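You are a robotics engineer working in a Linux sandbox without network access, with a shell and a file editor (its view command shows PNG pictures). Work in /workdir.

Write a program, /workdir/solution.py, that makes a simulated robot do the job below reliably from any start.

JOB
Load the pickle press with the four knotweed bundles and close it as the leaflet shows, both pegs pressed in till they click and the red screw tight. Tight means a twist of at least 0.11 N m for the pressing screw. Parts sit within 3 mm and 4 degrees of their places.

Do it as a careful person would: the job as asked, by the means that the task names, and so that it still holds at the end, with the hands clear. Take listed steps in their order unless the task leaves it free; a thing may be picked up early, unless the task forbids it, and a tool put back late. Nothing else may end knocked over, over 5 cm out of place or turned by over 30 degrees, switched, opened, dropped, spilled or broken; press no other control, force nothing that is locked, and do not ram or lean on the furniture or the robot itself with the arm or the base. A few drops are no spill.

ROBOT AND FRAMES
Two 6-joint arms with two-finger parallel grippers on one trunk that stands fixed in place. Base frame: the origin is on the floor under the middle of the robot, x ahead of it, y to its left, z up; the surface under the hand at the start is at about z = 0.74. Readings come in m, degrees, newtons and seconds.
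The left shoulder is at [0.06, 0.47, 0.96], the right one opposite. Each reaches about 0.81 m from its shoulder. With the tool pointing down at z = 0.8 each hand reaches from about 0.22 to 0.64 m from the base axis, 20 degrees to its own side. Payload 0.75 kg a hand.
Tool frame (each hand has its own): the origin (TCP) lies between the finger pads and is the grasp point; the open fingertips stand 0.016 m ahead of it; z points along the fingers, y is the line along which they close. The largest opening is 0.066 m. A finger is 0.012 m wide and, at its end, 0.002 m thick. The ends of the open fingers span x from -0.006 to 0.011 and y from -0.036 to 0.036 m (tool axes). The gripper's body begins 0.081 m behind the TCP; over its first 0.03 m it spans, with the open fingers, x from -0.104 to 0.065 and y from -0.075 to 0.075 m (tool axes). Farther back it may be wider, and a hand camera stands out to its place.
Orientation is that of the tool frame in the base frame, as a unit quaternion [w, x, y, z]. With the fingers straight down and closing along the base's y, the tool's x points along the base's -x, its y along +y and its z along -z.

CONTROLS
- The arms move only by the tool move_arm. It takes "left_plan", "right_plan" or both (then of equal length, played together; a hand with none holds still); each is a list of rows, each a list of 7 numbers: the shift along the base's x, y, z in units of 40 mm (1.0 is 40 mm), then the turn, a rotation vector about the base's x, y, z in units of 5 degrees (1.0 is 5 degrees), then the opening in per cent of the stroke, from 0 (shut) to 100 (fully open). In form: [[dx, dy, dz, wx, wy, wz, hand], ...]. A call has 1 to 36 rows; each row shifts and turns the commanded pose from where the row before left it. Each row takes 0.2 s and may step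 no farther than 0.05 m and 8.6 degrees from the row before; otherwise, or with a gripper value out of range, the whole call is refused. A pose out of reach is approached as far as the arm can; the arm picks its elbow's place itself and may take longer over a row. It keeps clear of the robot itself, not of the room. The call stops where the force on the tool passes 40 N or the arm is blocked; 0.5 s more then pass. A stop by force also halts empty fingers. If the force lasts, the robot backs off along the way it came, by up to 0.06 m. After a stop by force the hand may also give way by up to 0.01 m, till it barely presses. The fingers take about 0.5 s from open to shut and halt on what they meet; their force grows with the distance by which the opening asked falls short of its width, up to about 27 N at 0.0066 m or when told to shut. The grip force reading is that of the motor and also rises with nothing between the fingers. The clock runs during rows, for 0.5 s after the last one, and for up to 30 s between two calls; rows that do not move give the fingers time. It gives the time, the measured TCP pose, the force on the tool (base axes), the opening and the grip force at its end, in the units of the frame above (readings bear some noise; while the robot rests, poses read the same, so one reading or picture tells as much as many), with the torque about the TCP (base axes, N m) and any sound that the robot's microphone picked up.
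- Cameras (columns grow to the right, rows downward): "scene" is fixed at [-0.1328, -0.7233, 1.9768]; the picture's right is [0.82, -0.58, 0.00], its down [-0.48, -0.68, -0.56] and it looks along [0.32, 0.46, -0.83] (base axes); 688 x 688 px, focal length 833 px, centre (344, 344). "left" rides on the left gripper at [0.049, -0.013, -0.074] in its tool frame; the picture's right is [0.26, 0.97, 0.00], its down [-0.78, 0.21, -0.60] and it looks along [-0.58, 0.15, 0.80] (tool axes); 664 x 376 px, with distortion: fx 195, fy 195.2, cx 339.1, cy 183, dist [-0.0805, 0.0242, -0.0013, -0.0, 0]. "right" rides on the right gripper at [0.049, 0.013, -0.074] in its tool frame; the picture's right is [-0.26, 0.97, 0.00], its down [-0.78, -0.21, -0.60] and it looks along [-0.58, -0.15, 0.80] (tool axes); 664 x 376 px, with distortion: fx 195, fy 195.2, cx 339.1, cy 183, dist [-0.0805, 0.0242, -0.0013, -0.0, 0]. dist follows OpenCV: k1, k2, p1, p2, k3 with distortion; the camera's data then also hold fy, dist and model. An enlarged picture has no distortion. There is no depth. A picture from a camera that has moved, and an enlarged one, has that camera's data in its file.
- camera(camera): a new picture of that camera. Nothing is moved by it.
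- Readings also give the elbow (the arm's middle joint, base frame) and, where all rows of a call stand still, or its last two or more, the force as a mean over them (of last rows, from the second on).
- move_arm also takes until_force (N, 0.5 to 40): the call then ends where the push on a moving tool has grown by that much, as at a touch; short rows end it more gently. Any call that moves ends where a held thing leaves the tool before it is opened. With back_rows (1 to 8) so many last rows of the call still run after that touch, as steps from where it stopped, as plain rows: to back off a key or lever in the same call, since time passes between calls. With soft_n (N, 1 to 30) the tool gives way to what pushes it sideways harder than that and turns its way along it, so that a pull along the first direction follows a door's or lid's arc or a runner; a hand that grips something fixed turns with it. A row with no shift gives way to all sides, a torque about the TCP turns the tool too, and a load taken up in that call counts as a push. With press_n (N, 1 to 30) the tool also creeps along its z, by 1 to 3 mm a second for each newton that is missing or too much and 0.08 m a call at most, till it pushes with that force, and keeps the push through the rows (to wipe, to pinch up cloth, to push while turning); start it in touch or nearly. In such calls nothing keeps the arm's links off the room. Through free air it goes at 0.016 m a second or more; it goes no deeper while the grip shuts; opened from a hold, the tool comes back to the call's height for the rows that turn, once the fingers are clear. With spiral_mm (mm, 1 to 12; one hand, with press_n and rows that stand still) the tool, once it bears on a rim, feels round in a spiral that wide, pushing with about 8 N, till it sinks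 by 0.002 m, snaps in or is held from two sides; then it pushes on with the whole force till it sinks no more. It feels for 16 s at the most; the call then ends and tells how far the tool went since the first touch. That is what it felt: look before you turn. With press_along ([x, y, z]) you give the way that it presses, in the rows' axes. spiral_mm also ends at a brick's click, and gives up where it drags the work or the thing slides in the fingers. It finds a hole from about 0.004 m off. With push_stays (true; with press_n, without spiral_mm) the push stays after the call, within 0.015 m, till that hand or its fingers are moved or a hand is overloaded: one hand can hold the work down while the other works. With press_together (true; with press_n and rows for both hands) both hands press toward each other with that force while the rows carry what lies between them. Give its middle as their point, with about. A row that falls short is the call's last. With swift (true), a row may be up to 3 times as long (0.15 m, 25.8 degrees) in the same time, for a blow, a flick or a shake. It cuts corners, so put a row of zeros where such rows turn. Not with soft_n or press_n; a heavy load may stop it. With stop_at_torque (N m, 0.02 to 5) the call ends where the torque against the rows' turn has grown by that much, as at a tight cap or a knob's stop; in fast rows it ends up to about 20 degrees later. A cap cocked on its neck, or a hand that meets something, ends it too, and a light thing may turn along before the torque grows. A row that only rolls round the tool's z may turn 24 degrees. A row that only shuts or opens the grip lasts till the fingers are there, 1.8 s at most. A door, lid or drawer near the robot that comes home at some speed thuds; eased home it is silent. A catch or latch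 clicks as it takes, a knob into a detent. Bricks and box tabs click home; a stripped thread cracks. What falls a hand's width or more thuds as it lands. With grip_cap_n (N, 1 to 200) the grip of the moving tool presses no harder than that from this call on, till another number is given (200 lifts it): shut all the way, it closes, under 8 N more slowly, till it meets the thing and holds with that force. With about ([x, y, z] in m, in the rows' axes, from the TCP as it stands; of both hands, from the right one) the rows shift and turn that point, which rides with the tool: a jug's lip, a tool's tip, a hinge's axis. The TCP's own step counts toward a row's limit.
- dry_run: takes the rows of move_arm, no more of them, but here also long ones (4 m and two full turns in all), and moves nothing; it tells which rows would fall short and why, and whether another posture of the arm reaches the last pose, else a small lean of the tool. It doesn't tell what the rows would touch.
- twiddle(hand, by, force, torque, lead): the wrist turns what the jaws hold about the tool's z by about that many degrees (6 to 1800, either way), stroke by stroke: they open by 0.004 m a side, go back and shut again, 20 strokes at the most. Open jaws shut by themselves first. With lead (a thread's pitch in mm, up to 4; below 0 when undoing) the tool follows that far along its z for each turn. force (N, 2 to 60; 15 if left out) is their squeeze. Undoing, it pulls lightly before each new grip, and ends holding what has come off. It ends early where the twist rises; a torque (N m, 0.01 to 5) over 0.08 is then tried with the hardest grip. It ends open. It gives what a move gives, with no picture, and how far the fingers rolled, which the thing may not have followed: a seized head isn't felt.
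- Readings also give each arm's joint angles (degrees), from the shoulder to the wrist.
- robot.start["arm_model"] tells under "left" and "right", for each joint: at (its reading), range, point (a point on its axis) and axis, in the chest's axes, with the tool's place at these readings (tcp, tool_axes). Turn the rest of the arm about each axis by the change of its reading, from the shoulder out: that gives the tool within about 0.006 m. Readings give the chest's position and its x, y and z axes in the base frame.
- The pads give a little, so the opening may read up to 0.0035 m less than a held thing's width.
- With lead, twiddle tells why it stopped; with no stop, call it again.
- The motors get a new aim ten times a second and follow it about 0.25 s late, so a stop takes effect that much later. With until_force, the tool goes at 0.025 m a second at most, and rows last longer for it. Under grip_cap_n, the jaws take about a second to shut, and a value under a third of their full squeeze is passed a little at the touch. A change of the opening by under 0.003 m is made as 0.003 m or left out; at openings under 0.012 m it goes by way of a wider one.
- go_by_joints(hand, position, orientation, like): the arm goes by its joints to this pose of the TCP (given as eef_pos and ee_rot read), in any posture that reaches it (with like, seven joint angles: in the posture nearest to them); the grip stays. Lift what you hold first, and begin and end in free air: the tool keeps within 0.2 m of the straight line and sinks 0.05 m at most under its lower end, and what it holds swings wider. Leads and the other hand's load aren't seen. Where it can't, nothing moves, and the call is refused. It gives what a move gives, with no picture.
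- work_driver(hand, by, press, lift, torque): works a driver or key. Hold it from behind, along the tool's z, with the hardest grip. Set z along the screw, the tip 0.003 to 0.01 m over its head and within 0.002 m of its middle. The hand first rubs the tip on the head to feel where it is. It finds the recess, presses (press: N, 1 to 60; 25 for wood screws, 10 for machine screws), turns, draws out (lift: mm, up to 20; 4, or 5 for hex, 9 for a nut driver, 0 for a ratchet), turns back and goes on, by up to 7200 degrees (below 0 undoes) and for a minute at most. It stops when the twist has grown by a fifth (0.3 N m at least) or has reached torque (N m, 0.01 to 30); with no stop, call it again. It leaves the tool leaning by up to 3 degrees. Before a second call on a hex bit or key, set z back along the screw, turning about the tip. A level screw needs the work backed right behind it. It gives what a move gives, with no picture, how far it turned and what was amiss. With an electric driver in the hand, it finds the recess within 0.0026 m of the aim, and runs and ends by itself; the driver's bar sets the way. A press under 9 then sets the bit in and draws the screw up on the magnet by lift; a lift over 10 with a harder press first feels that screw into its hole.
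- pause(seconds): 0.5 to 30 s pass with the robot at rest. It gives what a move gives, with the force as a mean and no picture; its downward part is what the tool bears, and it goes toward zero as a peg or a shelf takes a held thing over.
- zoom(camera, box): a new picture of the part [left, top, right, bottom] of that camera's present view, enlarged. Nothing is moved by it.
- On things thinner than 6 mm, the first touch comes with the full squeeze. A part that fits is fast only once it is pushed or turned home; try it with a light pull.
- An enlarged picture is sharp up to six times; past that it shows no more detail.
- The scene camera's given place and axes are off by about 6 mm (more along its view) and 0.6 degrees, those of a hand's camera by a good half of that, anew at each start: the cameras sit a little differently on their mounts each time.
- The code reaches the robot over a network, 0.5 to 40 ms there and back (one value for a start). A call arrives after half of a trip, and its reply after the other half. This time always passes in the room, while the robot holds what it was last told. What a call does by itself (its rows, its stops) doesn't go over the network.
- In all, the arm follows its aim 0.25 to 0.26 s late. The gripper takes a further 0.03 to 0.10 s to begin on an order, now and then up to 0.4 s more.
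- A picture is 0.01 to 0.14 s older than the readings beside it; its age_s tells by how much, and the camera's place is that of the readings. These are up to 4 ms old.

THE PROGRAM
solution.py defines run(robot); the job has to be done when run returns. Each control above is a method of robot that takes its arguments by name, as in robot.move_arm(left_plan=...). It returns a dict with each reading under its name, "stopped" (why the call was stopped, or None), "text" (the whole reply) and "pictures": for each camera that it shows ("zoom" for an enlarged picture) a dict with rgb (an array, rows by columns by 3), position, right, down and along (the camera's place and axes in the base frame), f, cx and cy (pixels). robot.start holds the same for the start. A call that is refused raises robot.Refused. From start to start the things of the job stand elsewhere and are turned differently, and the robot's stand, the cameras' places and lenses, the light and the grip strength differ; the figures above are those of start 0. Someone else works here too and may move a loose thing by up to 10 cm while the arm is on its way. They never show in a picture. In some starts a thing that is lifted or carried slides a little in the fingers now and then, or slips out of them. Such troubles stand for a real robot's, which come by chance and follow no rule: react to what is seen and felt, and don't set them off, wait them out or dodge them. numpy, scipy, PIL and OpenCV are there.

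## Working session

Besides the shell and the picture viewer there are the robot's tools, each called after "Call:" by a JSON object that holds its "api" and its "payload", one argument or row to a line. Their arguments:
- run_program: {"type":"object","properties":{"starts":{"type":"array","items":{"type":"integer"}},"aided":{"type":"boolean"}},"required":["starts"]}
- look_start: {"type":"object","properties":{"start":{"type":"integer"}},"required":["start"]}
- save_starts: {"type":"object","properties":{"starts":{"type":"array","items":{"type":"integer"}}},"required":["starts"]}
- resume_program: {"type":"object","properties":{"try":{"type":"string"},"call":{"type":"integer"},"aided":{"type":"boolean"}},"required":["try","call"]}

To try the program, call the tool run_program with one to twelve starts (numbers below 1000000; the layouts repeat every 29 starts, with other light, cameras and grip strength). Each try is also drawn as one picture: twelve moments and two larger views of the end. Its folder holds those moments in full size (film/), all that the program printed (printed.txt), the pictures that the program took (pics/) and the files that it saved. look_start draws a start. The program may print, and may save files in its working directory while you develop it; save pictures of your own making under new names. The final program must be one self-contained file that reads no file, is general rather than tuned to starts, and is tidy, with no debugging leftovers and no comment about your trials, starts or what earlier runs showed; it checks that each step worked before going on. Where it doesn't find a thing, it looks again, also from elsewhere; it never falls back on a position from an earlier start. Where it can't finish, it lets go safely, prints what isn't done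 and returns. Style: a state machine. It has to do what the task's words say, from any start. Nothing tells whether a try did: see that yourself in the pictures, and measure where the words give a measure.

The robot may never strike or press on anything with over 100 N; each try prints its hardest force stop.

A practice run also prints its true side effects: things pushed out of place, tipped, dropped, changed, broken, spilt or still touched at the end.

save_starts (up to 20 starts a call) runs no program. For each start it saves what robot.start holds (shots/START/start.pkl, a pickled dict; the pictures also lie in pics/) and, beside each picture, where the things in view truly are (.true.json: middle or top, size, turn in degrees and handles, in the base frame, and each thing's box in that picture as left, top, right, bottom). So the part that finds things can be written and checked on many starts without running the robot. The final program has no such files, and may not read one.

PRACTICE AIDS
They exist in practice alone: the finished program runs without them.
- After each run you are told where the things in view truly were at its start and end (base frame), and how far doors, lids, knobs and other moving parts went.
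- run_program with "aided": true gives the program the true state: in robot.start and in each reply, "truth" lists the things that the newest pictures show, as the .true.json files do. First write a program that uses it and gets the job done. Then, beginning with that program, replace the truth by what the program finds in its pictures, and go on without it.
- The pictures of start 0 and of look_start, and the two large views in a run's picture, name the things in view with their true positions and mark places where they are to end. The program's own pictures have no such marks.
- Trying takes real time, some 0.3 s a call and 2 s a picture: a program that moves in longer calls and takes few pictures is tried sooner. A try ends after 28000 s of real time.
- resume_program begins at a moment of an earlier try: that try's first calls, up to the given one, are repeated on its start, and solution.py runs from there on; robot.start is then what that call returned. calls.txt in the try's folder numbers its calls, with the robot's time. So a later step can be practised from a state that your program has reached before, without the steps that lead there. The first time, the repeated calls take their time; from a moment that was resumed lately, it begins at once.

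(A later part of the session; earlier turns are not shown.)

```bash
cd /workdir; sed -n 1,330p src/i_job.py
```

```text
# ---------------------------------------------------------------- the job

class Seat:
    """A place in the tub's frame (mm), with the poses in which a part may be brought there.

    entry: how far over the seat the part first meets the press
    drops, rolls, aside: from what heights, how far tipped about its y and how far off in x it is let go
    tipping: how much it matters there that the fingers close on the level
    pushed: whether the part has to be pushed home
    """

    def __init__(self, x, z, entry, yaws=(0, 180), drops=(0,), rolls=(0,), aside=0, tipping=0, pushed=False):
        self.at, self.entry, self.tipping, self.pushed = shift(x, 0, z), entry, tipping, pushed
        ways = list(product(rolls, drops, yaws))
        self.poses = np.array([shift(x + aside, 0, z + drop) @ spin(Y, roll) @ spin(UP, yaw)
                               for roll, drop, yaw in ways])
        self.surcharges = np.array([0.15 * (drop - drops[0]) + 0.4 * abs(roll) for roll, drop, _ in ways])

    def goals(self, tub, lift=None):
        return Goals(tub.pose @ self.poses, lift or self.entry + 25, self.surcharges, self.tipping, self.pushed)


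ALL_ROUND = range(0, 360, 15)
GRID_SEAT = Seat(0, 4, 62, drops=(3,))
BUNDLE_SEATS = ([Seat(60 * side, 21.7, 58, drops=(11,), rolls=(-6, 6, 0), aside=-2.7 * side) for side in (1, -1)]
                + [Seat(23 * side, 21.7, 58, drops=(18, 21), tipping=20) for side in (1, -1)])
PLATE_SEAT = Seat(0, 35.4, 31, drops=(3,))
RIM_SEAT = Seat(0, 60.5, 5.5)
PEG_SEATS = [Seat(x, 78, 15.8, ALL_ROUND, pushed=True) for x in (LUG, -LUG)]
SCREW_SEAT = Seat(0, 108.5, 17.6, ALL_ROUND)
WING_GRASPS = [Grasp((0, 0, 0.6), 7, 56, 66, yaw) for yaw in (90, -90)]
COVERS = (GRID, PLATE, LID)
THREAD_PITCH = 4 * MM
NEARLY_TIGHT, TIGHT = 0.17, 0.24  # N m; well over what is asked, since the readings hold the wrist's friction


class State(Enum):
    SURVEY = "find the parts"
    TUB = "stand the tub within easy reach"
    GRID = "put the grid into the tub"
    BUNDLES = "lay the four bundles on the grid"
    PLATE = "put the plate on the bundles"
    LID = "put the lid on"
    PEGS = "press both pegs in till they click"
    SCREW = "put the screw into the lid"
    TIGHTEN = "tighten the screw"
    CLEAR = "take the hands away"
    DONE = "nothing"


LOADING = (State.GRID, State.BUNDLES, State.PLATE, State.LID)
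RECKONING_ERRORS = (ArithmeticError, LookupError, ValueError, cv2.error)  # from a degenerate picture or pose


class PressJob(Worker):
    """Each state's handler does one piece of work and returns the next state, or raises a Setback.

    A part counts as fitted once it has the tub as its carrier.
    """

    PATIENCE = 16
    MOST_STEPS = 150
    MOST_STRAIGHTENINGS = 9

    def __init__(self, robot):
        self.tub, self.lid = Thing("tub", TUB), Thing("lid", LID)
        self.grid, self.plate, self.screw = Thing("grid", GRID), Thing("plate", PLATE), Thing("screw", SCREW)
        self.bundles = [Thing("bundle", BUNDLE) for _ in BUNDLE_SEATS]
        self.pegs = [Thing("peg", PEG) for _ in PEG_SEATS]
        super().__init__(robot, [
            Thing("leaflet", LEAFLET), Thing("press board", PRESS_BOARD), Thing("bundle board", BUNDLE_BOARD),
            self.tub, self.lid, self.grid, self.plate, self.screw, *self.bundles, *self.pegs])
        self.calibrated, self.clicked, self.straightenings = set(), set(), 0
        self.site, self.pending, self.moved_aside = None, State.GRID, set()
        self.handlers = {
            State.SURVEY: self.survey, State.TUB: self.place_tub, State.GRID: self.fit_grid,
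            State.BUNDLES: self.fit_bundle, State.PLATE: self.fit_plate, State.LID: self.fit_lid,
            State.PEGS: self.fit_peg, State.SCREW: self.fit_screw, State.TIGHTEN: self.tighten,
            State.CLEAR: self.clear}

    def run(self):
        state, setbacks = State.SURVEY, 0
        for _ in range(self.MOST_STEPS):
            if state is State.DONE or setbacks >= self.PATIENCE:
                break
            try:
                if setbacks:
                    self.recover()
                if state not in (State.SURVEY, State.CLEAR):
                    self.find()
                if self.tub_is_ill_placed(state):
                    self.pending, state = state, State.TUB
                state, setbacks = self.handlers[state](), 0
            except (Setback, self.robot.Refused, *RECKONING_ERRORS) as trouble:
                print(f"Trying to {state.value}: {trouble}")
                setbacks += 1
                self.fumbles += not isinstance(trouble, Slide)
        if state is State.DONE:
            print("The press is loaded and closed, both pegs have clicked and the screw is tight.")
        else:
            self.give_up(self.pending if state is State.TUB else state)

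    def tub_is_ill_placed(self, state):
        """Whether the tub has strayed from its site while it is loaded, or stands where the screw can't be turned."""
        if state in LOADING:
            distance, angle = gap(self.site, self.tub.pose)
            return distance > 0.025 or angle > 12
        return state in (State.SCREW, State.TIGHTEN) and np.isinf(self.turning_efforts(self.tub.pose[None], 0)[0])

    def recover(self):
        """Get clear after a setback, in which the tub may have been nudged."""
        if self.tub.known and self.tub.carrier is None:
            self.map.loosen(self.tub, spread((4, 4, 0), (0, 0, 2.5)))
        for hand in self.hands:
            if hand not in self.parked:
                self.map.loosen(hand, spread(2 * min(self.fumbles, 4), 0.3 * min(self.fumbles, 4)))
                with suppress(Setback):
                    self.retreat(hand)
                    if hand.load:
                        self.uncover_tub(hand)
                    elif self.fumbles > 1:
                        self.park(hand)

    def uncover_tub(self, hand):
        """Take a load out from over the tub, where it is in the cameras' way."""
        tub = self.tub.pose if self.tub.known else self.tub.last_seen
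        if hand.load is not self.tub and norm((hand.load.pose - tub)[:2, 3]) < 0.14:
            homeward = unit((hand.arm.shoulder - hand.pose[:3, 3]) * [1, 1, 0])
            self.travel(hand, moved(hand.pose, 0.02 * UP + 0.14 * homeward))

    def give_up(self, state):
        """Set down what is held, at a free place if one can be had, and take the hands away."""
        for hand in self.hands:
            for way in (self.put_aside, self.put_aside, self.put_aside, self.put_down_here, self.park, self.park):
                with suppress(Setback, self.robot.Refused, *RECKONING_ERRORS):
                    if bool(hand.load) != (way == self.park):
                        way(hand)
        states = list(State)
        print("Not done: " + "; ".join(left.value for left in states[states.index(state):-2]))

    # -- steps common to all parts

    def loose(self, things):
        """Those things that are not fitted yet; if one of them is in a hand or in the tub, just that one."""
        things = [thing for thing in things if thing.carrier is not self.tub]
        return [thing for thing in things if thing.carrier or self.over_tub(thing)][:1] or things

    def over_tub(self, thing):
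        return (abs(self.in_tub(thing)[:2, 3]) < [0.11, 0.054]).all()

    def in_tub(self, thing):
        return inverse(self.tub.pose) @ thing.pose

    def vacant(self, seats, things):
        return [seat for seat in seats
                if not any(thing.carrier is self.tub and gap(thing.local, seat.at)[0] < 12 * MM for thing in things)]

    def easiest(self, things, seat):
        """The thing that is most easily brought to a seat."""
        def cost(thing):
            planner = Planner(self.room(thing), self.hands, GRASPS[thing.shape])
            takes = planner.takes(thing)
            return min(planner.direct(takes, puts).cost, 12 + takes.min())

        if len(things) == 1:
            return things[0]
        puts = Planner(self.room(), self.hands, GRASPS[things[0].shape]).puts(seat.goals(self.tub))
        return min(things, key=cost)

    def over(self, hand, goal, height):
        """The tool pose that holds the load some mm over a pose in the tub's frame."""
        return self.tub.pose @ raised(goal, height) @ inverse(hand.load.local)

    def post_watcher(self, hand, tool):
        """Bring the other hand to where it sees the tub, and the load with the tool at a pose. Returns that hand."""
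        watcher, at = self.other(hand), tool @ hand.load.local
        obstacles = hand.obstacles(tool)
        middle = (at[:3, 3] + apply(self.tub.pose, RIM_SEAT.at[:3, 3]) / 2) / 1.5
        room = Room(self.room_for(watcher).obstacles + obstacles + hand.burden(tool))
        tools, costs = self.posts(watcher, middle, room)
        if len(tools) == 0:
            return None
        rays = unit(at[:3, 3] - (tools @ watcher.mount)[:, :3, 3])
        merits = (self.eyes.shares(watcher, tools, hand.load, at, obstacles)
                  + 1.5 * self.eyes.shares(watcher, tools, self.tub, self.tub.pose)
                  + np.minimum(norm(np.cross(rays, unit(at[:3, 3] - (tool @ hand.mount)[:3, 3]))), 0.85)
                  + 0.4 * np.minimum(abs(rays @ tool[:3, 1]), 0.5))
        self.travel(watcher, tools[(merits - costs + self.whims(len(costs))).argmax()])
        self.look(watcher, self.tub)
        return watcher

    def see_tub(self, camera):
        """Bring a camera into step with the tub, by its rim and by the grid while that is in sight."""
        bare = self.grid.carrier is self.tub and sum(bundle.carrier is self.tub for bundle in self.bundles) < 2
        return any([self.eyes.observe(camera, self.tub), bare and self.eyes.observe(camera, self.grid, firm=True)])

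    def sight(self, hand, watcher=None, hole=None):
        """Measure the load against the tub, or against a hole in it, with both hands' cameras."""
        def sees_tub(camera):
            if hole is not None:
                return self.eyes.pinpoint(camera, self.tub, apply(self.tub.pose, hole))
            return thing is self.lid or self.see_tub(camera)

        thing = hand.load
        load_seen, tub_seen = [self.see_load(hand, hand)], []
        if watcher:
            tub_seen.append(sees_tub(watcher))
            load_seen.append(self.see_load(watcher, hand))
        tub_seen.append(sees_tub(hand))
        if not any(load_seen) or thing.shape in COVERS and not (load_seen[-1] or self.fumbles > 2):
            raise Setback(f"the {thing.name} is not to be made out in the fingers")
        if not any(tub_seen) and not (thing.shape in COVERS and self.fumbles > 0):
            raise Setback("the tub is not to be seen")

    def hover(self, hand, watcher, goal, height, tolerance, hole=None):
        """Hold the load lined up (within a tolerance, mm) some mm over a pose in the tub's frame."""
        thing = hand.load
        marks = thing.shape.bounds if hole is None else np.array([thing.shape.points[:, 2].min() * UP, 0 * UP])
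        for attempt in range(7):
            level = height + (0 if attempt else 9)
            target = self.over(hand, goal, level)
            self.settle(hand, self.over(hand, goal, level + 14), target, tries=min(2 + attempt, 4))
            self.sight(hand, watcher, hole)
            distance, angle = gap(inverse(hand.grasp.tool), thing.local)
            if distance > 5 * MM or angle > 7:
                raise Slide(f"the {thing.name} has slid in the fingers")
            misses = (apply(self.in_tub(thing), marks) - apply(goal, marks)) / MM - level * UP
            if (attempt or tolerance > 2) and abs(misses * [1, 1, 0.3]).max() < tolerance * (0.85 + 0.15 * attempt):
                return
        raise Setback(f"the {thing.name} could not be lined up")

    def bring(self, thing, seat, margin, tolerance, hole=None):
        """Fetch a thing and hold it a margin (mm) short of entering at its seat.

        Returns the hand, the watching hand if there is one, and the pose aimed at in the tub's frame.
        """
        plan = self.fetch(thing, seat.goals(self.tub))
        hand, goal = plan.hand, seat.poses[plan.choice]
        height = seat.entry + margin - (goal[2, 3] - seat.at[2, 3]) / MM
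        watcher = self.post_watcher(hand, self.over(hand, goal, height))
        if not watcher:
            self.park(self.other(hand))
        if thing.shape not in COVERS or not watcher:
            self.face(hand, self.tub, self.over(hand, goal, height + 20))
            self.look(hand, self.tub)
        self.travel(hand, self.over(hand, goal, height + 25))
        self.map.loosen(thing, spread((1.5, 0.1, 1.5), (0.3, 2, 0.3), hand.pose))
        self.hover(hand, watcher, goal, height, tolerance, hole)
        return hand, watcher, goal

    def enter_tub(self, hand, goal, heights, give=5.5):
        """Lower the load into the tub through some heights over its goal; the hand may trail by give (all mm)."""
        if self.lower(hand, self.over(hand, goal, 0), heights, give) > heights[-1] + give:
            self.line(hand, raised(hand.pose, 15))
            raise Setback(f"the {hand.load.name} caught on the tub")

    def sits(self, thing, cameras, seat, within):
        """Look at a part at its seat, and count it as fitted if it is within (mm, degrees) of it. Tells which."""
        local = self.in_tub(thing)
        flat = moved(spin(UP, yaw_of(local)), np.r_[local[:2, 3], seat.at[2, 3]])
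        self.map.enter(thing, self.tub.pose @ flat, spread((1.5, 1.5, 0.5), (0.7, 0.7, 1.5)), self.tub, self.tub)
        self.map.loosen(self.tub, spread((1, 1, 0), (0, 0, 0.6)))
        seen = any([self.see_tub(camera) and self.eyes.observe(camera, thing) for camera in cameras if camera])
        distance, angle = min((gap(thing.local, seat.at @ spin(UP, yaw)) for yaw in (0, 180)), key=lambda off: off[1])
        if not (seen and distance < within[0] * MM and angle < within[1]):
            self.map.enter(thing, thing.pose, spread(1, 1), beside=thing)
        return thing.carrier is self.tub

    def review(self, thing, hand, watcher, seat, within):
        """Make sure that a part that was just let go sits in its place."""
        self.face(hand, thing, hand.pose, 1.0)
        if not self.sits(thing, (hand, watcher), seat, within):
            raise Setback(f"the {thing.name} does not sit in its place")

    def lay(self, hand, watcher, goal):
        """Let the load go at a pose in the tub's frame, just over its seat, so that nothing is dragged along."""
        marks = hand.load.shape.bounds
        for _ in range(3):
            self.settle(hand, self.over(hand, goal, 8), self.over(hand, goal, 0), within=0.8 * MM, tries=3)
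            self.map.loosen(self.tub, spread((0.5, 0.5, 0), (0, 0, 0.3)))
            self.sight(hand, watcher)
            misses = (apply(self.in_tub(hand.load), marks) - apply(goal, marks)) / MM
            if abs(misses.mean(0) * [1, 1, 0.4]).max() < 0.8 and abs(misses[:, :2]).max() < 1.8:
                break
        else:
            if norm(misses.mean(0)[:2]) > 2.3 and self.fumbles < 3:
                raise Setback(f"the {hand.load.name} does not come to its place")
        self.let_go(hand)

    def fit_flat(self, thing, seat):
        """Put the grid or the plate into the tub."""
        hand, watcher, goal = self.bring(thing, seat, 11, 1.1)
        self.enter_tub(hand, goal, seat.entry - np.array([3, 9, 17]), 2.9)
        self.see_load(hand, hand)
        if angle_between(self.in_tub(thing)[:3, 2], UP) > 5:
            raise Setback(f"the {thing.name} is askew")
        self.enter_tub(hand, goal, [height for height in (32, 18, 6) if height < seat.entry - 17])
        self.sight(hand, watcher)
        self.lay(hand, watcher, goal)
        self.review(thing, hand, watcher, seat, (4.5, 3.5))

    # -- states

    def survey(self):
        for hand in self.hands:
            if hand not in self.calibrated:
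                if not hand.calibrate() and self.fumbles < 4:
                    self.line(hand, moved(hand.pose, 0.025 * X))
                    raise Setback(f"the {hand.name} camera could not make out its fingers")
                self.calibrated.add(hand)
        self.find()
        return State.TUB

    def turning_efforts(self, sites, spare):
        """How awkward it would be to turn the screw with the tub at each of some sites, or a spare bit (m) farther."""
        wings = sites[:, None] @ [SCREW_SEAT.at @ spin(UP, yaw) @ WING_GRASPS[0].tool for yaw in (0, 120, 240)]
        return np.min([strain(hand, moved(wings, spare * unit((wings[..., :3, 3] - hand.arm.shoulder) * [1, 1, 0])), 50)
                       for hand in self.hands], (0, 2))

    def efforts(self, sites):
        """How awkward the rest of the job would be with the tub at each of some sites."""
        home = pose(at=TABLE * UP)
        bundles = [bundle for bundle in self.bundles if bundle.carrier is not self.tub]
        steps = [(self.grid, GRID_SEAT), *zip(bundles, self.vacant(BUNDLE_SEATS, self.bundles)),
                 (self.plate, PLATE_SEAT), (self.lid, RIM_SEAT), *zip(self.pegs, PEG_SEATS), (self.screw, SCREW_SEAT)]
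        steps = [(thing, seat) for thing, seat in steps if thing.carrier is not self.tub and thing in self.things]
        total = np.minimum(2 * self.turning_efforts(sites, 0.015), 200)
        for thing, seat in steps:
```

```bash
cd /workdir; sed -n 330,650p src/i_job.py
```

```text
        for thing, seat in steps:
            press = Room([(TUB, home)] + [(GRID, home @ GRID_SEAT.at)] * (thing.shape is BUNDLE))
            planner = Planner(press, self.hands, GRASPS[thing.shape])
            takes = np.minimum(Planner(self.room(thing), self.hands, planner.grasps).takes(thing), 8)
            goals = seat.poses[::2] if thing.shape.period == 360 else seat.poses[-2:]
            fits = np.array([planner.misfits[g] + planner.place_cost(home @ goals[0], g) if np.isfinite(misfit)
                             else np.inf for g, misfit in enumerate(planner.misfits)])
            usable = np.isfinite(fits)
            tools = sites[:, None, None] @ goals[:, None] @ planner.tools[usable]
            costs = [strain(hand, tools, seat.entry + 25) + (fits + take)[usable]
                     for hand, take in zip(self.hands, takes)]
            total += np.minimum(np.min(costs, (0, 2, 3)), 30)
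        return total

    def place_tub(self):
        """Choose the tub's site. Things that lie there are moved aside first, one at a time."""
        tub = self.tub
        movable = [thing for thing in self.things if thing.shape in GRASPS and thing.carrier is None
                   and thing is not tub and thing not in self.moved_aside]
        sites = self.stages(tub, range(-104, 81, 26), range(-90, 91, 30), 18, movable)
        sites = np.vstack([tub.pose[None], sites[:len(sites) // 2]])
        footprints = apply(sites, TUB.skin)
        gaps = np.array([Room([(thing.shape, thing.pose)]).leeway(footprints) for thing in movable]
                        + [self.room(tub, *movable).leeway(footprints)])
        in_the_way = gaps[:-1] < ELBOW_ROOM
        in_the_way[:, 0] = False
        efforts = self.efforts(sites) + 10 * np.exp(-gaps[-1] / (25 * MM))
        efforts += np.where(in_the_way, 8, 7 * np.exp(-gaps[:-1] / (25 * MM))).sum(0)
        best, extra = efforts.argmin(), efforts - efforts.min()
        bearable = 6 + 3 * self.fumbles ** 2 + 8 * (self.grid.carrier is tub)
        if tub.carrier is None and extra[0] >= bearable and in_the_way[:, best].any():
            self.move_aside(movable[in_the_way[:, best].argmax()], sites[best])
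            return State.TUB
        if tub.carrier is not None or extra[0] >= bearable:
            free = 1 + np.flatnonzero(~in_the_way[:, 1:].any(0))
            sites = np.vstack([sites[free], sites[free] @ spin(UP, 180)])
            plan = self.fetch(tub, Goals(sites, surcharges=np.tile(extra[free], 2)))
            self.set_down(plan.hand, sites[plan.choice])
            self.face(plan.hand, tub, plan.hand.pose)
            self.look(plan.hand, tub)
        self.site = tub.pose
        return self.pending

    def move_aside(self, thing, site):
        """Take a thing away from the tub's site to where it will be handy."""
        stages = self.stages(thing)
        gaps = Room([(TUB, site)]).leeway(apply(stages, thing.shape.skin))
        if not (gaps > 0.035).any():
            self.moved_aside.add(thing)
            raise Setback(f"there is no other place for the {thing.name}")
        stages, gaps = stages[gaps > 0.035], gaps[gaps > 0.035]
        plan = self.fetch(thing, Goals(stages, surcharges=20 * abs(gaps - 0.08)))
        self.set_down(plan.hand, stages[plan.choice])
        self.moved_aside.add(thing)

    def fit_grid(self):
        self.fit_flat(self.grid, GRID_SEAT)
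        return State.BUNDLES

    def fit_bundle(self):
        seats, bundles = self.vacant(BUNDLE_SEATS, self.bundles), self.loose(self.bundles)
        if not seats:
            settled = self.straightenings > self.MOST_STRAIGHTENINGS or self.bundles_lie_right()
            return State.PLATE if settled else State.BUNDLES
        bundle = self.easiest(bundles, seats[0])
        if bundle.carrier is None and self.over_tub(bundle):
            hand = self.inspect(self.tub, [bundle, bundle])
            self.map.loosen(bundle, spread((2, 2, 1), 2))
            self.look(hand, bundle)
            seat = min(seats, key=lambda seat: gap(seat.at, self.in_tub(bundle))[0])
            if (abs((self.in_tub(bundle) - seat.at)[:3, 3]) < np.array([9, 12, 5]) * MM).all():
                if not self.sits(bundle, [hand], seat, self.bundle_tolerance()):
                    self.straighten(bundle, seat)
                return State.BUNDLES
        hand, watcher, goal = self.bring(bundle, seats[0], 7, 2.5)
        self.enter_tub(hand, goal, (38, 22, 8))
        self.lay_bundle(hand, watcher, goal, seats[0])
        return State.BUNDLES

    def lay_bundle(self, hand, watcher, goal, seat):
        """Let a bundle go over its bay, allowing for how the lower fingertip shoves it aside as it falls past."""
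        bundle, half = hand.load, hand.grasp.freed / 2
        self.sight(hand, watcher)
        tips = apply(inverse(self.tub.pose) @ hand.pose, np.array([[0, -half, 16 * MM], [0, half, 16 * MM]]))
        beside = tips[tips[:, 2].argmin(), 0] - self.in_tub(bundle)[0, 3]
        tipped = np.ptp(tips[:, 2]) > 0.7 * half
        allowance = np.sign(beside) * np.clip(14.7 * MM - abs(beside), 1.7 * MM * tipped, 3.4 * MM)
        self.lay(hand, watcher, moved(goal, (seat.at[0, 3] + allowance - goal[0, 3]) * X))
        self.review(bundle, hand, watcher, seat, self.bundle_tolerance())

    def bundle_tolerance(self):
        """How far (mm, degrees) a bundle may seem to lie off: less while it is easy to get at and little was tried."""
        hemmed_in = sum(self.over_tub(bundle) for bundle in self.bundles) > 2
        return np.add((1.7, 2.1), 0.5 * hemmed_in + 0.08 * self.straightenings)

    def bundles_lie_right(self):
        """Look over all four bundles. Those that are off their places count as loose again."""
        hand = self.inspect(self.tub, self.bundles)
        seats = [min(BUNDLE_SEATS, key=lambda seat: gap(seat.at, bundle.local)[0]) for bundle in self.bundles]
        within = self.bundle_tolerance() + 0.2
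        self.straightenings += 0.5
        return all([self.sits(bundle, [hand], seat, within) for bundle, seat in zip(self.bundles, seats)])

    def straighten(self, bundle, seat):
        """Set right a bundle that lies in its bay but off its place, or else take out its neighbour first."""
        self.straightenings += 1
        if self.straightenings > self.MOST_STRAIGHTENINGS:
            print("Not done: a bundle lies in its bay, but could not be brought quite to its place.")
            self.map.enter(bundle, bundle.pose, spread(0, 0), beside=bundle, carrier=self.tub)
            return
        planner, goals = Planner(self.room(bundle), self.hands, BAY_GRASPS), seat.goals(self.tub, 30)
        plan = planner.direct(3 * planner.takes(bundle), planner.puts(goals))
        if np.isinf(plan.cost):
            self.take_out_neighbour(bundle)
            return
        hand = plan.hand
        self.take(plan, bundle, 12)
        revised = self.onward(hand, goals)
        goal = seat.poses[(revised if np.isfinite(revised.cost) else plan).choice]
        self.lay_bundle(hand, self.post_watcher(hand, hand.pose), goal, seat)

    def take_out_neighbour(self, bundle):
        """Put aside a bundle that lies next to another in the tub, to make room for the fingers."""
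        for other in self.bundles:
            if other is not bundle and self.over_tub(other) and gap(other.pose, bundle.pose)[0] < 55 * MM:
                plan = Planner(self.room(other), self.hands, BAY_GRASPS).handiest(other)
                if np.isfinite(plan.cost):
                    self.take(plan, other, 70)
                    return self.put_aside(plan.hand)
        raise Setback("no hand can straighten the bundle")

    def fit_plate(self):
        self.fit_flat(self.plate, PLATE_SEAT)
        return State.LID

    def lid_is_down(self):
        """Whether all of the lid's lip has sunk into the tub."""
        local = self.in_tub(self.lid)
        highest = apply(local, block(79, 49, (0, 0)))[:, 2].max()
        return highest < RIM_SEAT.at[2, 3] + 2.7 * MM and angle_between(local[:3, 2], UP) < 1.6

    def fit_lid(self):
        tub, lid = self.tub, self.lid
        hand, watcher, goal = self.bring(lid, RIM_SEAT, 10, 1.3)
        self.line(hand, self.over(hand, goal, 5))
        hand.arm.feel(-hand.local[2, :3], 8, 4)
        self.check(hand)
        for _ in range(2):
            self.map.loosen(lid, spread(0.5, 1))
            self.sight(hand, watcher)
            if self.lid_is_down():
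                break
        else:
            self.map.loosen(tub, spread((7, 7, 0), (0, 0, 3)))
            self.line(hand, raised(hand.pose, 30))
            raise Setback("the lid did not sink into the tub")
        self.let_go(hand)
        self.map.loosen(lid, spread(1, 0.7))
        seen = [self.eyes.observe(camera, lid) for camera in (watcher, hand) if camera]
        if not (any(seen) and self.lid_is_down()):
            raise Setback("the lid does not sit in its place")
        level = moved(spin(UP, yaw_of(lid.pose @ inverse(goal))), np.r_[lid.pose[:2, 3], tub.pose[2, 3]])
        self.map.enter(tub, level, spread((1, 1, 1.5), 0.7), beside=lid)
        tub.shape = LIDDED_TUB
        self.things.remove(lid)
        return State.PEGS

    def plug(self, thing, seat):
        """Bring a peg or the screw to its hole and put its tip in. Returns what bring does."""
        hole = seat.at[:3, 3] + (seat.entry * MM + thing.shape.points[:, 2].min()) * UP
        hand, watcher, goal = self.bring(thing, seat, 5, 0.9, hole)
        for _ in range(3):
            heights = seat.entry - np.array([0, 3, 6, 9])
            if self.lower(hand, self.over(hand, goal, 0), heights) < seat.entry - 3.5:
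                return hand, watcher, goal
            self.hover(hand, watcher, goal, seat.entry + 5, 0.9, hole)
        raise Setback(f"the {thing.name} did not find its hole")

    def push_till_click(self, hand, target):
        """Push straight down over a tool pose, harder and harder and with a wiggle. Tells whether a click was heard."""
        arm = hand.arm
        arm.heard = ""
        for force in range(6, 28, 3):
            forces = 3.5 * (force > 10) * np.array([X, Y, -X, -Y, 0 * X]) - force * UP
            there = moved(target, (hand.pose[2, 3] - target[2, 3]) * UP)
            pushed = arm.push(hand.as_read(there), forces @ hand.local[:3, :3])
            clicked = "snap" in arm.heard or "click" in arm.heard
            if clicked or not pushed or hand.pose[2, 3] < target[2, 3] - 9 * MM:
                break
        arm.resync()
        self.check(hand)
        return clicked

    def make_sure_it_is_in(self, hand, watcher, seat):
        """Keep hold of a peg or the screw, and lift it off, unless it is seen to stand in its hole."""
        thing = hand.load
        self.map.loosen(thing, spread((2, 0.2, 2), (1, 8, 1), hand.pose))
        self.map.loosen(self.tub, spread((2, 2, 0), (0, 0, 1.5)))
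        with suppress(Setback):
            self.sight(hand, watcher)
            local = self.in_tub(thing)
            if angle_between(local[:3, 2], UP) < 12 and local[2, 3] < seat.at[2, 3] + (seat.entry - 4) * MM:
                return
        self.line(hand, raised(hand.pose, 25))
        raise Setback(f"the {thing.name} did not go into its hole")

    def stand_in_hole(self, thing, seat, hand, watcher):
        """Let go of a peg or the screw in its hole, and see that it stands there."""
        self.let_go(hand)
        local = self.in_tub(thing)
        upright = moved(spin(UP, yaw_of(local)), np.r_[seat.at[:2, 3], local[2, 3]])
        self.map.enter(thing, self.tub.pose @ upright, spread((0.7, 0.7, 2.5), 2.5), beside=self.tub, carrier=self.tub)
        self.map.loosen(self.tub, spread((3, 3, 0), (0, 0, 2)))
        seen = [self.eyes.observe(camera, self.tub) and self.eyes.observe(camera, thing)
                for camera in (watcher, hand) if camera]
        return any(seen) and gap(thing.local, seat.at)[0] < 12 * MM

    def press_peg(self, peg):
        """Press a peg that stands in its hole home with the fingertips."""
        hand, tips = self.touch(peg, self.tub, fingertip_grasps(PEG, range(-24, 25, 12), np.eye(4)))
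        clicked = self.push_till_click(hand, raised(tips, -5))
        depth = tips[2, 3] - hand.pose[2, 3]
        self.line(hand, raised(hand.pose, 45))
        peg.local = moved(peg.local, -depth * UP)
        self.map.loosen(peg, spread((0.5, 0.5, 2), 1))
        self.map.loosen(self.tub, spread((3, 3, 0), (0, 0, 2)))
        self.look(hand, self.tub)
        if not clicked and not (self.eyes.observe(hand, peg) and peg.local[2, 3] < PEG_SEATS[0].at[2, 3] + 2 * MM):
            raise Setback("the peg did not click")
        self.clicked.add(peg)

    def fit_peg(self):
        standing = [peg for peg in self.pegs if peg.carrier is self.tub and peg not in self.clicked]
        seats = self.vacant(PEG_SEATS, self.pegs)
        if standing:
            self.press_peg(standing[0])
        elif seats:
            peg = self.easiest(self.loose(self.pegs), seats[0])
            hand, watcher, goal = self.plug(peg, seats[0])
            if self.push_till_click(hand, self.over(hand, goal, 0)):
                self.clicked.add(peg)
            else:
                self.make_sure_it_is_in(hand, watcher, seats[0])
            if not self.stand_in_hole(peg, seats[0], hand, watcher) and peg not in self.clicked:
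                self.map.forget(peg)
                raise Setback("the peg does not stand in its hole")
        return State.PEGS if standing or seats else State.SCREW

    def fit_screw(self):
        hand, watcher, goal = self.plug(self.screw, SCREW_SEAT)
        if self.lower(hand, self.over(hand, goal, 0), (5, 2, -1, -4, -7), (6, 5, 4, 4, 4)) > 5:
            raise Setback("the screw stuck in its hole")
        hand.arm.resync()
        if not self.stand_in_hole(self.screw, SCREW_SEAT, hand, watcher):
            self.map.forget(self.screw)
            raise Setback("the screw does not stand in its hole")
        return State.TIGHTEN

    def screw_axis(self):
        return self.tub.pose @ moved(spin(UP, yaw_of(self.screw.local)), self.screw.local[2, 3] * UP)

    def tighten(self):
        """Turn the screw by its wings, half a turn at a time, till it holds against the twist."""
        tub, screw = self.tub, self.screw
        options = [(strain(hand, self.screw_axis() @ grasp.tool, 50), hand, grasp.tool) for hand in self.hands
                   for grasp in WING_GRASPS
                   if -166 < hand.arm.postures(hand.as_read(self.screw_axis() @ grasp.tool))[5] < 16]
        if not options:
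            raise Setback("no hand reaches the screw from above")
        _, hand, wings = min(options, key=lambda option: option[0])
        arm = hand.arm
        self.park(self.other(hand))
        self.retreat(hand)
        arm.grip(Arm.OPEN)
        self.face(hand, tub, raised(self.screw_axis() @ wings, 50))
        self.look(hand, tub)
        self.travel(hand, raised(self.screw_axis() @ wings, 42))
        self.look(hand, tub)
        self.map.loosen(screw, spread((0.3, 0.3, 1), (0.5, 0.5, 3)))
        if not self.eyes.observe(hand, screw):
            raise Setback("the screw is not to be made out")
        self.settle(hand, raised(self.screw_axis() @ wings, 36), raised(self.screw_axis() @ wings, 21))
        push = 2 * MM
        for _ in range(14):
            self.line(hand, self.screw_axis() @ wings)
            if abs(arm.grip(0) - 55.5 * MM) > 3 * MM:
                arm.grip(Arm.OPEN)
                raise Setback("the fingers did not close on the screw's wings")
            start, before = arm.posture[5], tub.pose
            held = inverse(hand.pose) @ screw.pose
            degrees = min(180, 140 - start)
            tight = (arm.twist(arm.commanded @ shift(x=2.6), degrees, THREAD_PITCH * degrees / 360 + push, NEARLY_TIGHT)
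                     and arm.snug(arm.commanded @ shift(x=2.6), push, TIGHT))
            at = hand.pose @ held
            arm.grip(Arm.OPEN)
            arm.resync()
            self.map.loosen(tub, spread((2, 2, 0), (0, 0, 5)))
            self.look(hand, tub)
            along = (yaw_of(before) - yaw_of(tub.pose) + 180) % 360 - 180
            sunk = THREAD_PITCH * (arm.posture[5] - start - along) / 360
            screw.local = moved(spin(UP, yaw_of(inverse(tub.pose) @ at)), (screw.local[2, 3] - sunk) * UP)
            self.map.loosen(screw, spread((0.3, 0.3, 1), (0.5, 0.5, 2)))
            self.eyes.observe(hand, screw)
            if tight and screw.local[2, 3] < SCREW_SEAT.at[2, 3] - 7 * MM:
                self.line(hand, raised(hand.pose, 45))
                return State.CLEAR
            push = min(push + 4 * MM * (along > 5), 10 * MM)
            wings = wings if arm.posture[5] < 16 else spin(UP, 180) @ wings
            self.check(hand, arm.follow([arm.postures(hand.as_read(raised(self.screw_axis() @ wings, 3)))]))
        raise Setback("the screw does not get tight")

    def clear(self):
        for hand in self.hands:
            self.park(hand)
        return State.DONE


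def run(robot):
    PressJob(robot).run()
```

```bash
cd /workdir; cat dev/fn.sh; ls runs/075_start127 runs/076_start126 | head -60; cat runs/075_start127/printed.txt | head -60; sed -n 300,345p runs/075_start127/calls.txt | cut -c1-260
```

```text
rng () 
{ 
    awk -F'[][ ]' -v a=$2 -v b=$3 '$2>=a && $2<=b' runs/$1/dev.txt | grep -E "${4:-.}" | cut -c1-${5:-150}
}
runs/075_start127:
calls.txt
film
film.png
pics
printed.txt
solution.py

runs/076_start126:
calls.txt
ck_BUNDLES_287.pkl
ck_BUNDLES_354.pkl
ck_BUNDLES_366.pkl
ck_BUNDLES_427.pkl
ck_BUNDLES_505.pkl
ck_BUNDLES_568.pkl
ck_BUNDLES_628.pkl
ck_GRID_222.pkl
ck_LID_699.pkl
ck_PEGS_734.pkl
ck_PEGS_822.pkl
ck_PEGS_902.pkl
ck_PLATE_639.pkl
ck_SCREW_902.pkl
ck_SCREW_934.pkl
ck_SURVEY_146.pkl
ck_SURVEY_2.pkl
ck_TUB_153.pkl
ck_TUB_190.pkl
dev.txt
film
film.png
o
pics
printed.txt
solution.py
v
Trying to lay the four bundles on the grid: the bundle does not sit in its place
Trying to lay the four bundles on the grid: the bundle does not sit in its place
Trying to lay the four bundles on the grid: the bundle met something on the way down
Trying to lay the four bundles on the grid: the bundle met something on the way down
Trying to lay the four bundles on the grid: the bundle met something on the way down
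Trying to lay the four bundles on the grid: the left arm was held back: something is in its way
Trying to lay the four bundles on the grid: the tub is not where it was
Trying to lay the four bundles on the grid: not found: tub
Trying to lay the four bundles on the grid: the bundle is not where it was
Trying to lay the four bundles on the grid: the bundle caught on the tub
Trying to lay the four bundles on the grid: the bundle caught on the tub
Trying to lay the four bundles on the grid: the bundle caught on the tub
Trying to lay the four bundles on the grid: the bundle caught on the tub
Trying to lay the four bundles on the grid: the bundle caught on the tub
Trying to lay the four bundles on the grid: the bundle caught on the tub
Trying to lay the four bundles on the grid: the bundle caught on the tub
Trying to lay the four bundles on the grid: the bundle caught on the tub
Trying to lay the four bundles on the grid: the bundle caught on the tub
Trying to lay the four bundles on the grid: the bundle caught on the tub
Trying to lay the four bundles on the grid: the bundle caught on the tub
Trying to lay the four bundles on the grid: the bundle caught on the tub
Trying to lay the four bundles on the grid: the bundle caught on the tub
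Trying to lay the four bundles on the grid: the bundle caught on the tub
Trying to lay the four bundles on the grid: the bundle caught on the tub
Not done: lay the four bundles on the grid; put the plate on the bundles; put the lid on; press both pegs in till they click; put the screw into the lid; tighten the screw
300 455.1 s move_arm
301 462.8 s move_arm
302 462.8 s zoom
303 463.0 s zoom
304 464.5 s move_arm
305 466.7 s move_arm
306 474.5 s move_arm
307 475.9 s move_arm
308 485.0 s move_arm
309 492.3 s move_arm
310 492.3 s zoom
311 492.5 s zoom
312 494.0 s move_arm
313 496.2 s move_arm
314 498.5 s move_arm
315 498.6 s zoom
316 500.7 s move_arm
317 502.8 s move_arm
318 505.0 s move_arm
319 506.6 s move_arm
320 508.1 s move_arm
321 508.2 s zoom
322 509.4 s move_arm
323 511.2 s move_arm
324 511.2 s zoom
325 515.7 s move_arm
326 515.7 s zoom
327 517.4 s zoom
328 517.4 s zoom
329 517.5 s zoom
330 517.5 s zoom
331 517.6 s zoom
332 524.8 s move_arm
333 524.9 s zoom
334 524.9 s zoom
335 525.0 s zoom
336 525.0 s zoom
337 525.1 s zoom
338 537.8 s move_arm
339 541.3 s move_arm
340 541.4 s zoom
341 541.4 s zoom
342 541.5 s zoom
343 541.5 s zoom
344 541.6 s zoom
345 548.3 s move_arm
```

```bash
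cd /workdir; sed -n 346,700p runs/075_start127/calls.txt | awk '{printf "%s:%s:%s  ", $1,$2,substr($4,1,4)} NR%8==0{print ""}' | head -50; echo; grep -n "go_by" runs/075_start127/calls.txt | awk '{printf "%s ", $0}' | cut -c1-1500; ls runs/075_start127/pics | wc -l; ls runs/075_start127/pics | sed -n 1,20p
```

```text
346:548.4:zoom  347:548.4:zoom  348:548.5:zoom  349:548.5:zoom  350:548.6:zoom  351:557.2:move  352:557.3:zoom  353:557.3:zoom  
354:557.4:zoom  355:557.4:zoom  356:557.5:zoom  357:566.8:move  358:566.8:zoom  359:566.9:zoom  360:566.9:zoom  361:567.0:zoom  
362:567.0:zoom  363:580.8:move  364:580.8:zoom  365:580.9:zoom  366:580.9:zoom  367:581.0:zoom  368:581.0:zoom  369:591.4:move  
370:591.4:zoom  371:591.5:zoom  372:591.5:zoom  373:591.6:zoom  374:591.6:zoom  375:604.2:move  376:604.2:zoom  377:604.3:zoom  
378:604.4:zoom  379:604.4:zoom  380:604.5:zoom  381:617.2:move  382:617.2:zoom  383:617.3:zoom  384:617.3:zoom  385:617.4:zoom  
386:617.4:zoom  387:629.9:move  388:630.0:zoom  389:630.0:zoom  390:630.1:zoom  391:630.1:zoom  392:630.2:zoom  393:635.4:zoom  
394:643.7:move  395:643.7:zoom  396:645.8:move  397:645.9:zoom  398:647.5:move  399:649.1:move  400:650.7:move  401:652.2:move  
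402:653.8:move  403:654.9:move  404:657.1:move  405:658.3:move  406:663.2:move  407:663.2:zoom  408:665.4:move  409:667.6:move  
410:667.6:zoom  411:669.9:move  412:671.8:move  413:673.8:move  414:675.4:move  415:676.9:move  416:677.0:zoom  417:679.5:move  
418:681.3:move  419:681.3:zoom  420:684.1:move  421:684.2:zoom  422:686.4:move  423:688.5:move  424:688.6:zoom  425:690.3:move  
426:691.9:move  427:693.5:move  428:695.0:move  429:696.6:move  430:698.1:move  431:699.3:move  432:701.4:move  433:703.5:move  
434:703.6:zoom  435:712.0:move  436:712.1:zoom  437:712.4:zoom  438:713.1:zoom  439:713.2:zoom  440:713.4:zoom  441:713.8:zoom  
442:713.9:zoom  443:713.9:zoom  444:714.0:zoom  445:714.0:zoom  446:718.8:move  447:718.8:zoom  448:718.9:zoom  449:719.0:zoom  
450:719.0:zoom  451:719.1:zoom  452:723.1:zoom  453:727.9:move  454:728.0:zoom  455:728.3:zoom  456:728.5:zoom  457:733.2:move  
458:737.5:move  459:737.6:zoom  460:738.9:move  461:741.0:move  462:741.1:zoom  463:743.1:move  464:745.1:move  465:746.7:move  
466:748.2:move  467:748.3:zoom  468:749.5:move  469:751.3:move  470:751.4:zoom  471:757.0:move  472:757.1:zoom  473:760.7:move  
474:768.7:move  475:771.9:move  476:771.9:zoom  477:774.2:move  478:776.2:move  479:778.1:move  480:778.2:zoom  481:778.3:zoom  
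482:778.7:zoom  483:779.5:zoom  484:779.6:zoom  485:779.8:zoom  486:779.9:zoom  487:782.5:move  488:784.5:move  489:786.5:move  
490:786.5:zoom  491:786.6:zoom  492:787.0:zoom  493:787.8:zoom  494:787.9:zoom  495:788.9:zoom  496:791.6:move  497:793.6:move  
498:795.5:move  499:795.6:zoom  500:795.7:zoom  501:797.3:zoom  502:798.1:zoom  503:798.2:zoom  504:798.4:zoom  505:801.1:move  
506:803.1:move  507:803.1:zoom  508:803.3:zoom  509:803.6:zoom  510:804.4:zoom  511:804.5:zoom  512:804.7:zoom  513:807.0:move  
514:808.8:move  515:810.3:move  516:812.1:move  517:814.1:move  518:816.2:move  519:816.3:zoom  520:820.3:move  521:820.4:zoom  
522:823.5:move  523:823.5:zoom  524:826.5:move  525:828.4:move  526:830.4:move  527:830.4:zoom  528:830.6:zoom  529:831.0:zoom  
530:831.7:zoom  531:831.9:zoom  532:832.0:zoom  533:834.6:move  534:836.6:move  535:838.5:move  536:838.6:zoom  537:838.7:zoom  
538:839.1:zoom  539:839.8:zoom  540:839.9:zoom  541:840.1:zoom  542:842.4:move  543:844.1:move  544:845.7:move  545:847.5:move  
546:849.5:move  547:852.3:move  548:856.5:move  549:856.6:zoom  550:861.0:move  551:861.0:zoom  552:864.3:move  553:864.3:zoom  
554:867.2:move  555:869.1:move  556:869.2:zoom  557:869.4:zoom  558:869.7:zoom  559:870.4:zoom  560:870.5:zoom  561:870.7:zoom  
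562:873.1:move  563:874.9:move  564:876.4:move  565:878.2:move  566:880.2:move  567:882.7:move  568:886.7:move  569:890.8:move  
570:890.8:zoom  571:892.9:move  572:894.8:move  573:894.8:zoom  574:896.5:move  575:898.1:move  576:899.6:move  577:901.2:move  
578:902.3:move  579:904.5:move  580:908.8:move  581:911.0:move  582:911.1:zoom  583:912.6:move  584:914.7:move  585:914.8:zoom  
586:916.9:move  587:918.8:move  588:920.4:move  589:922.0:move  590:922.0:zoom  591:923.2:move  592:925.0:move  593:925.1:zoom  
594:929.5:move  595:929.5:zoom  596:935.8:move  597:935.8:zoom  598:938.1:move  599:940.0:move  600:942.0:move  601:942.0:zoom  
602:942.2:zoom  603:942.6:zoom  604:943.2:zoom  605:943.4:zoom  606:943.5:zoom  607:943.7:zoom  608:946.3:move  609:946.3:zoom  
610:946.5:zoom  611:946.9:zoom  612:947.6:zoom  613:947.7:zoom  614:947.9:zoom  615:950.3:move  616:952.0:move  617:953.6:move  
618:955.4:move  619:957.4:move  620:959.9:move  621:960.0:zoom  622:962.1:move  623:962.2:zoom  624:967.2:move  625:967.3:zoom  
626:970.1:move  627:972.1:move  628:974.0:move  629:974.1:zoom  630:974.4:zoom  631:974.7:zoom  632:975.4:zoom  633:975.5:zoom  
634:975.6:zoom  635:975.9:zoom  636:978.4:move  637:978.4:zoom  638:978.7:zoom  639:979.1:zoom  640:979.7:zoom  641:979.9:zoom  
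642:980.1:zoom  643:982.4:move  644:984.2:move  645:985.7:move  646:987.5:move  647:989.5:move  648:993.1:move  649:997.3:move  
650:997.4:zoom  651:1002.1:move  652:1002.1:zoom  653:1007.2:move  654:1007.2:zoom  655:1009.5:move  656:1011.4:move  657:1013.4:move  
658:1013.4:zoom  659:1013.7:zoom  660:1014.1:zoom  661:1014.8:zoom  662:1014.9:zoom  663:1015.1:zoom  664:1015.3:zoom  665:1017.6:move  
666:1019.4:move  667:1020.9:move  668:1022.6:move  669:1024.6:move  670:1028.3:move  671:1032.5:move  672:1036.5:move  673:1036.5:zoom  
674:1038.6:move  675:1038.6:zoom  676:1040.3:move  677:1041.8:move  678:1043.4:move  679:1045.0:move  680:1046.1:move  681:1048.2:move  
682:1052.3:move  683:1054.2:move  684:1054.2:zoom  685:1055.7:move  686:1057.9:move  687:1057.9:zoom  688:1060.0:move  689:1062.0:move  
690:1063.5:move  691:1065.1:move  692:1065.1:zoom  693:1066.4:move  694:1068.1:move  695:1068.2:zoom  696:1072.6:move  697:1072.6:zoom  
698:1078.8:move  699:1078.9:zoom  700:1081.1:move  
1:1 0.8 s go_by_joints 2:2 1.5 s go_by_joints 
972
000_left.json
000_left.png
000_right.json
000_right.png
000_scene.json
000_scene.png
004_zoom.json
004_zoom.png
006_zoom.json
006_zoom.png
008_zoom.json
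008_zoom.png
011_zoom.json
011_zoom.png
015_zoom.json
015_zoom.png
016_zoom.json
016_zoom.png
017_zoom.json
017_zoom.png
```

```bash
cd /workdir; . dev/fn.sh; rng 076_start126 900 945 . 220
```

```text
[900 1196]  measure left peg span 8/8 match 0.97 mk 0.00 shown 0.76 surp 1.1 [-0.2  0.6  1.9  2.3  0.6  0.1] err [-11.4   1.    0.8] yaw -78.3
[901 1196]  measure right tub span 4/2 match 0.97 mk 0.88 shown 0.55 surp 0.8 [ 0.7  0.1  0.  -0.2 -0.2 -0.1] err [-9.8 -1.1 -0.9] yaw -0.6
[902 1196]  measure right peg span 9/7 match 0.87 mk 0.00 shown 0.77 surp 1.8 [ 0.8 -1.7 -1.2  1.2  1.   0.3] err [-10.   -1.3  -1.1] yaw -78.0
[902 1196] STANDS True peg [-95.5  -0.4  78.7] yaw 30.4 tilt 3.8 TRUE [-95.   -0.9  79. ] yaw -72 tilt 5
[902 1196] STATE PEGS t 879 cpu 318
[902 1196] STATE SCREW t 879 cpu 318
[902 1196] direct 5.4
[903 1200] travel left [0.07 0.24 1.  ] q [-82. 102. 113.   0.  79.  -2.] bias [-16.2   2.2   2.4  -3.2   5.    5. ]
[904 1202] grip right 66.0 -> 66.0 0.1
[905 1209] travel right [ 0.45 -0.47  0.82] q [-5. 34. 64. 11. 95. -2.] bias [-11.3  -0.2  -4.    0.3  -2.9  -0.6]
[906 1209]  measure right screw span 25/5 match 0.75 mk 0.00 shown 1.00 surp 1.7 [ 8.9 -3.1 -1.7 -0.6 -1.5 -1.4] err [-9.4  2.1 -1.8] yaw -1.0
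[907 1209]  measure right screw span 4/2 match 0.84 mk 0.00 shown 1.00 surp 0.7 [ 0.2  0.2  0.1  0.1 -0.3 -0.2] err [-16.3   4.2   0.1] yaw -0.2
[908 1211] travel right [ 0.44 -0.46  0.8 ] q [-4. 34. 68. 11. 89. -2.] bias [-16.4   2.   -3.7   0.8  -1.3   0.7]
[909 1213] settle right lag [0.3 0.5 2.1] trim [0. 0. 0. 0. 0. 0.]
[910 1213]  measure right screw span 4/2 match 0.67 mk 0.00 shown 1.00 surp 0.9 [ 0.7  0.1 -0.9 -0.1  0.2  0. ] err [-16.    4.1  -1. ] yaw -0.1
[910 1213]   refit screw match 0.67 surp 0.9 [ 0.7  0.1 -0.9 -0.1  0.2  0. ] err [-16.    4.1  -1. ] yaw -0.1
[914 1221] settle right lag [-0.2 -0.5  0.6] trim [ 0.   0.1 -0.   0.  -0.2  0.1]
[915 1222] line right [ 421.9 -451.   766.6] lag [ 0.1 -0.9  0.7] F [0.8, 1.1, 1.4] w 66.0
[916 1224] line right [ 420.8 -450.3  762.3] lag [-2.8  0.3 -1.6] F [6.6, -1.9, 12.4] w 65.7
[917 1224]  measure right screw span 4/1 match 0.70 mk 0.00 shown 0.95 surp 1.1 [ 0.3 -0.3 -1.   0.2  0.2  0. ] err [-16.4   3.7  -1.1] yaw -0.1
[918 1226] grip right 0.0 -> 54.8 32.7
[919 1228] line right [ 418.1 -449.5  783.8] lag [ 1.6 -1.2  3.6] F [4.6, -0.4, -4.3] w 54.8
[920 1228]  measure right screw span 4/7 match 0.69 mk 0.00 shown 0.86 surp 0.8 [ 0.1  0.1 -0.7  0.7  1.2  0.3] err [-16.9   3.3  -0.4] yaw -0.5
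[920 1228] inhand right True [ 0.8  0.   3.2 -0.5  1.7 -0.3]
[920 1228] TOOK screw right yaw lean roll -90 32 0 cost 5.4
[920 1228] direct 2.0
[921 1231] travel left [0.25 0.11 0.99] q [-70.  83. 106.  31.  42. -45.] bias [-16.6   2.1   2.8  -3.2   5.1   5.1]
[922 1231]  measure left tub span 5/1 match 0.97 mk 0.95 shown 0.75 surp 2.5 [ 0.1  2.9 -1.   0.3  0.3  0.7] err [-10.6   2.   -1.8] yaw 0.4
[922 1231] WATCHER left
[924 1240] travel right [ 0.3  -0.05  0.9 ] q [  42.   58.  104.   90.   44. -124.] bias [-17.4   2.   -2.5   0.5  -1.7   0.7]
[925 1240]  measure right tub span 40/5 match 0.91 mk 0.69 shown 0.73 surp 1.7 [-8.8 11.3  5.9  1.6  0.6  0.7] err [-19.6  10.4   5.1] yaw 0.8
[926 1242] travel right [0.34 0.03 0.91] q [  47.   46.   81.   83.   42. -108.] bias [-11.5  -4.   -5.8  -1.   -2.3   0. ]
[928 1246] settle right lag [0.8 0.2 2.2] trim [ 0.   0.2 -0.1 -0.3  0.1  0.2]
[929 1246]  measure right screw span 13/6 match 0.21 mk 0.00 shown 0.87 surp 1.7 [ 0.2 -1.6 -2.1 -1.1 -0.3  0.1] err [-10.   -1.1   5.8] yaw 1.1
[929 1246]   refit screw match 0.82 surp 1.8 [ 0.3 -0.7 -9.8 -4.2 -0.2  0.4] err [-9.9 -0.3 -1.9] yaw 1.4
[929 1246] inhand right True [ 8.9 -0.2  4.3 -0.4  4.2  0. ]
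[930 1246]  pinpoint left match 1.00 surp 1.1 [ 0.3  0.2 -0.3  0.   0.   0.4]
[931 1246]  measure left screw span 13/5 match 0.92 mk 0.00 shown 0.91 surp 1.9 [ 0.1  1.7  1.5  1.5  0.5 -1. ] err [-9.8  1.3 -0.4] yaw 0.5
[931 1246] inhand left True [ 8.8 -0.2  4.4  0.2  3.3  0.4]
[932 1246]  pinpoint right match 0.75 surp 1.3 [-0.5 -0.6 -0.9 -0.6  0.2 -0.2]
[932 1246] SIGHT screw [  0.5   0.2 129. ] yaw 14.4 tilt 3.1 TRUE [ -0.8  -1.1 129.5] yaw 14 tilt 3
[932 1246] PRINT Trying to put the screw into the lid: the screw has slid in the fingers
[933 1249] line right [343.5   8.  900.6] lag [ 0.1 -0.4  3.4] F [4.2, 5.7, -3.7] w 54.8
[934 1250] travel right [ 0.27 -0.11  0.92] q [  38.   69.  117.   90.   48. -126.] bias [-10.3  -3.5  -4.8  -0.3  -2.1   0.1]
[934 1250] STATE SCREW t 902 cpu 321
[935 1250]  measure right screw span 6/3 match 0.84 mk 0.00 shown 0.94 surp 0.7 [ 0.  -0.5  0.1  0.4 -0.1  0.2] err [-8.4  1.7  0.1] yaw 1.0
[935 1250] inhand right True [ 8.8 -0.2  4.5  0.2  3.3  0.4]
[935 1250] direct 2.1
[936 1253] travel left [0.28 0.14 0.99] q [-56.  86. 108.   4.  35.   5.] bias [-17.2   2.    3.2  -3.8   5.1   5. ]
[937 1253]  measure left tub span 18/8 match 0.87 mk 0.61 shown 0.79 surp 2.7 [-8.   2.4 -7.   1.   0.8 -0. ] err [-19.1   1.9  -7.4] yaw 0.1
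[937 1253]   refit tub match 0.87 surp 2.7 [-8.   2.4 -7.   1.   0.8 -0. ] err [-19.1   1.9  -7.4] yaw 0.1
[937 1253] WATCHER left
[938 1256] travel right [ 0.25 -0.06  0.91] q [  48.   64.  115.  104.   44. -134.] bias [-10.2  -3.4  -4.8  -0.4  -2.    0. ]
[939 1256]  measure right tub span 24/4 match 0.94 mk 0.64 shown 0.64 surp 1.8 [ 4.   3.2  4.   1.1  0.2 -0. ] err [-10.8   2.4   3.6] yaw 0.2
[940 1258] travel right [0.34 0.03 0.92] q [  46.   47.   83.   89.   45. -114.] bias [-12.8  -3.7  -7.   -1.5  -2.1   0.2]
[941 1260] STOP stopped in row 6 (right hand): the held thing left the tool; the commanded pose is now the measured one
[941 1260] SOUND heard: thud, thud
[942 1261] PRINT Trying to put the screw into the lid: the screw slipped out of the fingers
[943 1264] travel left [0.08 0.24 1.01] q [-83. 102. 114.   0.  78.  -3.] bias [-14.6   2.6   6.7  -4.7   4.5   5.2]
[944 1269] travel right [ 0.08 -0.24  0.99] q [ 83. 102. 113.  -0.  78.   3.] bias [-12.8  -3.7  -7.   -1.5  -2.1   0.2]
```

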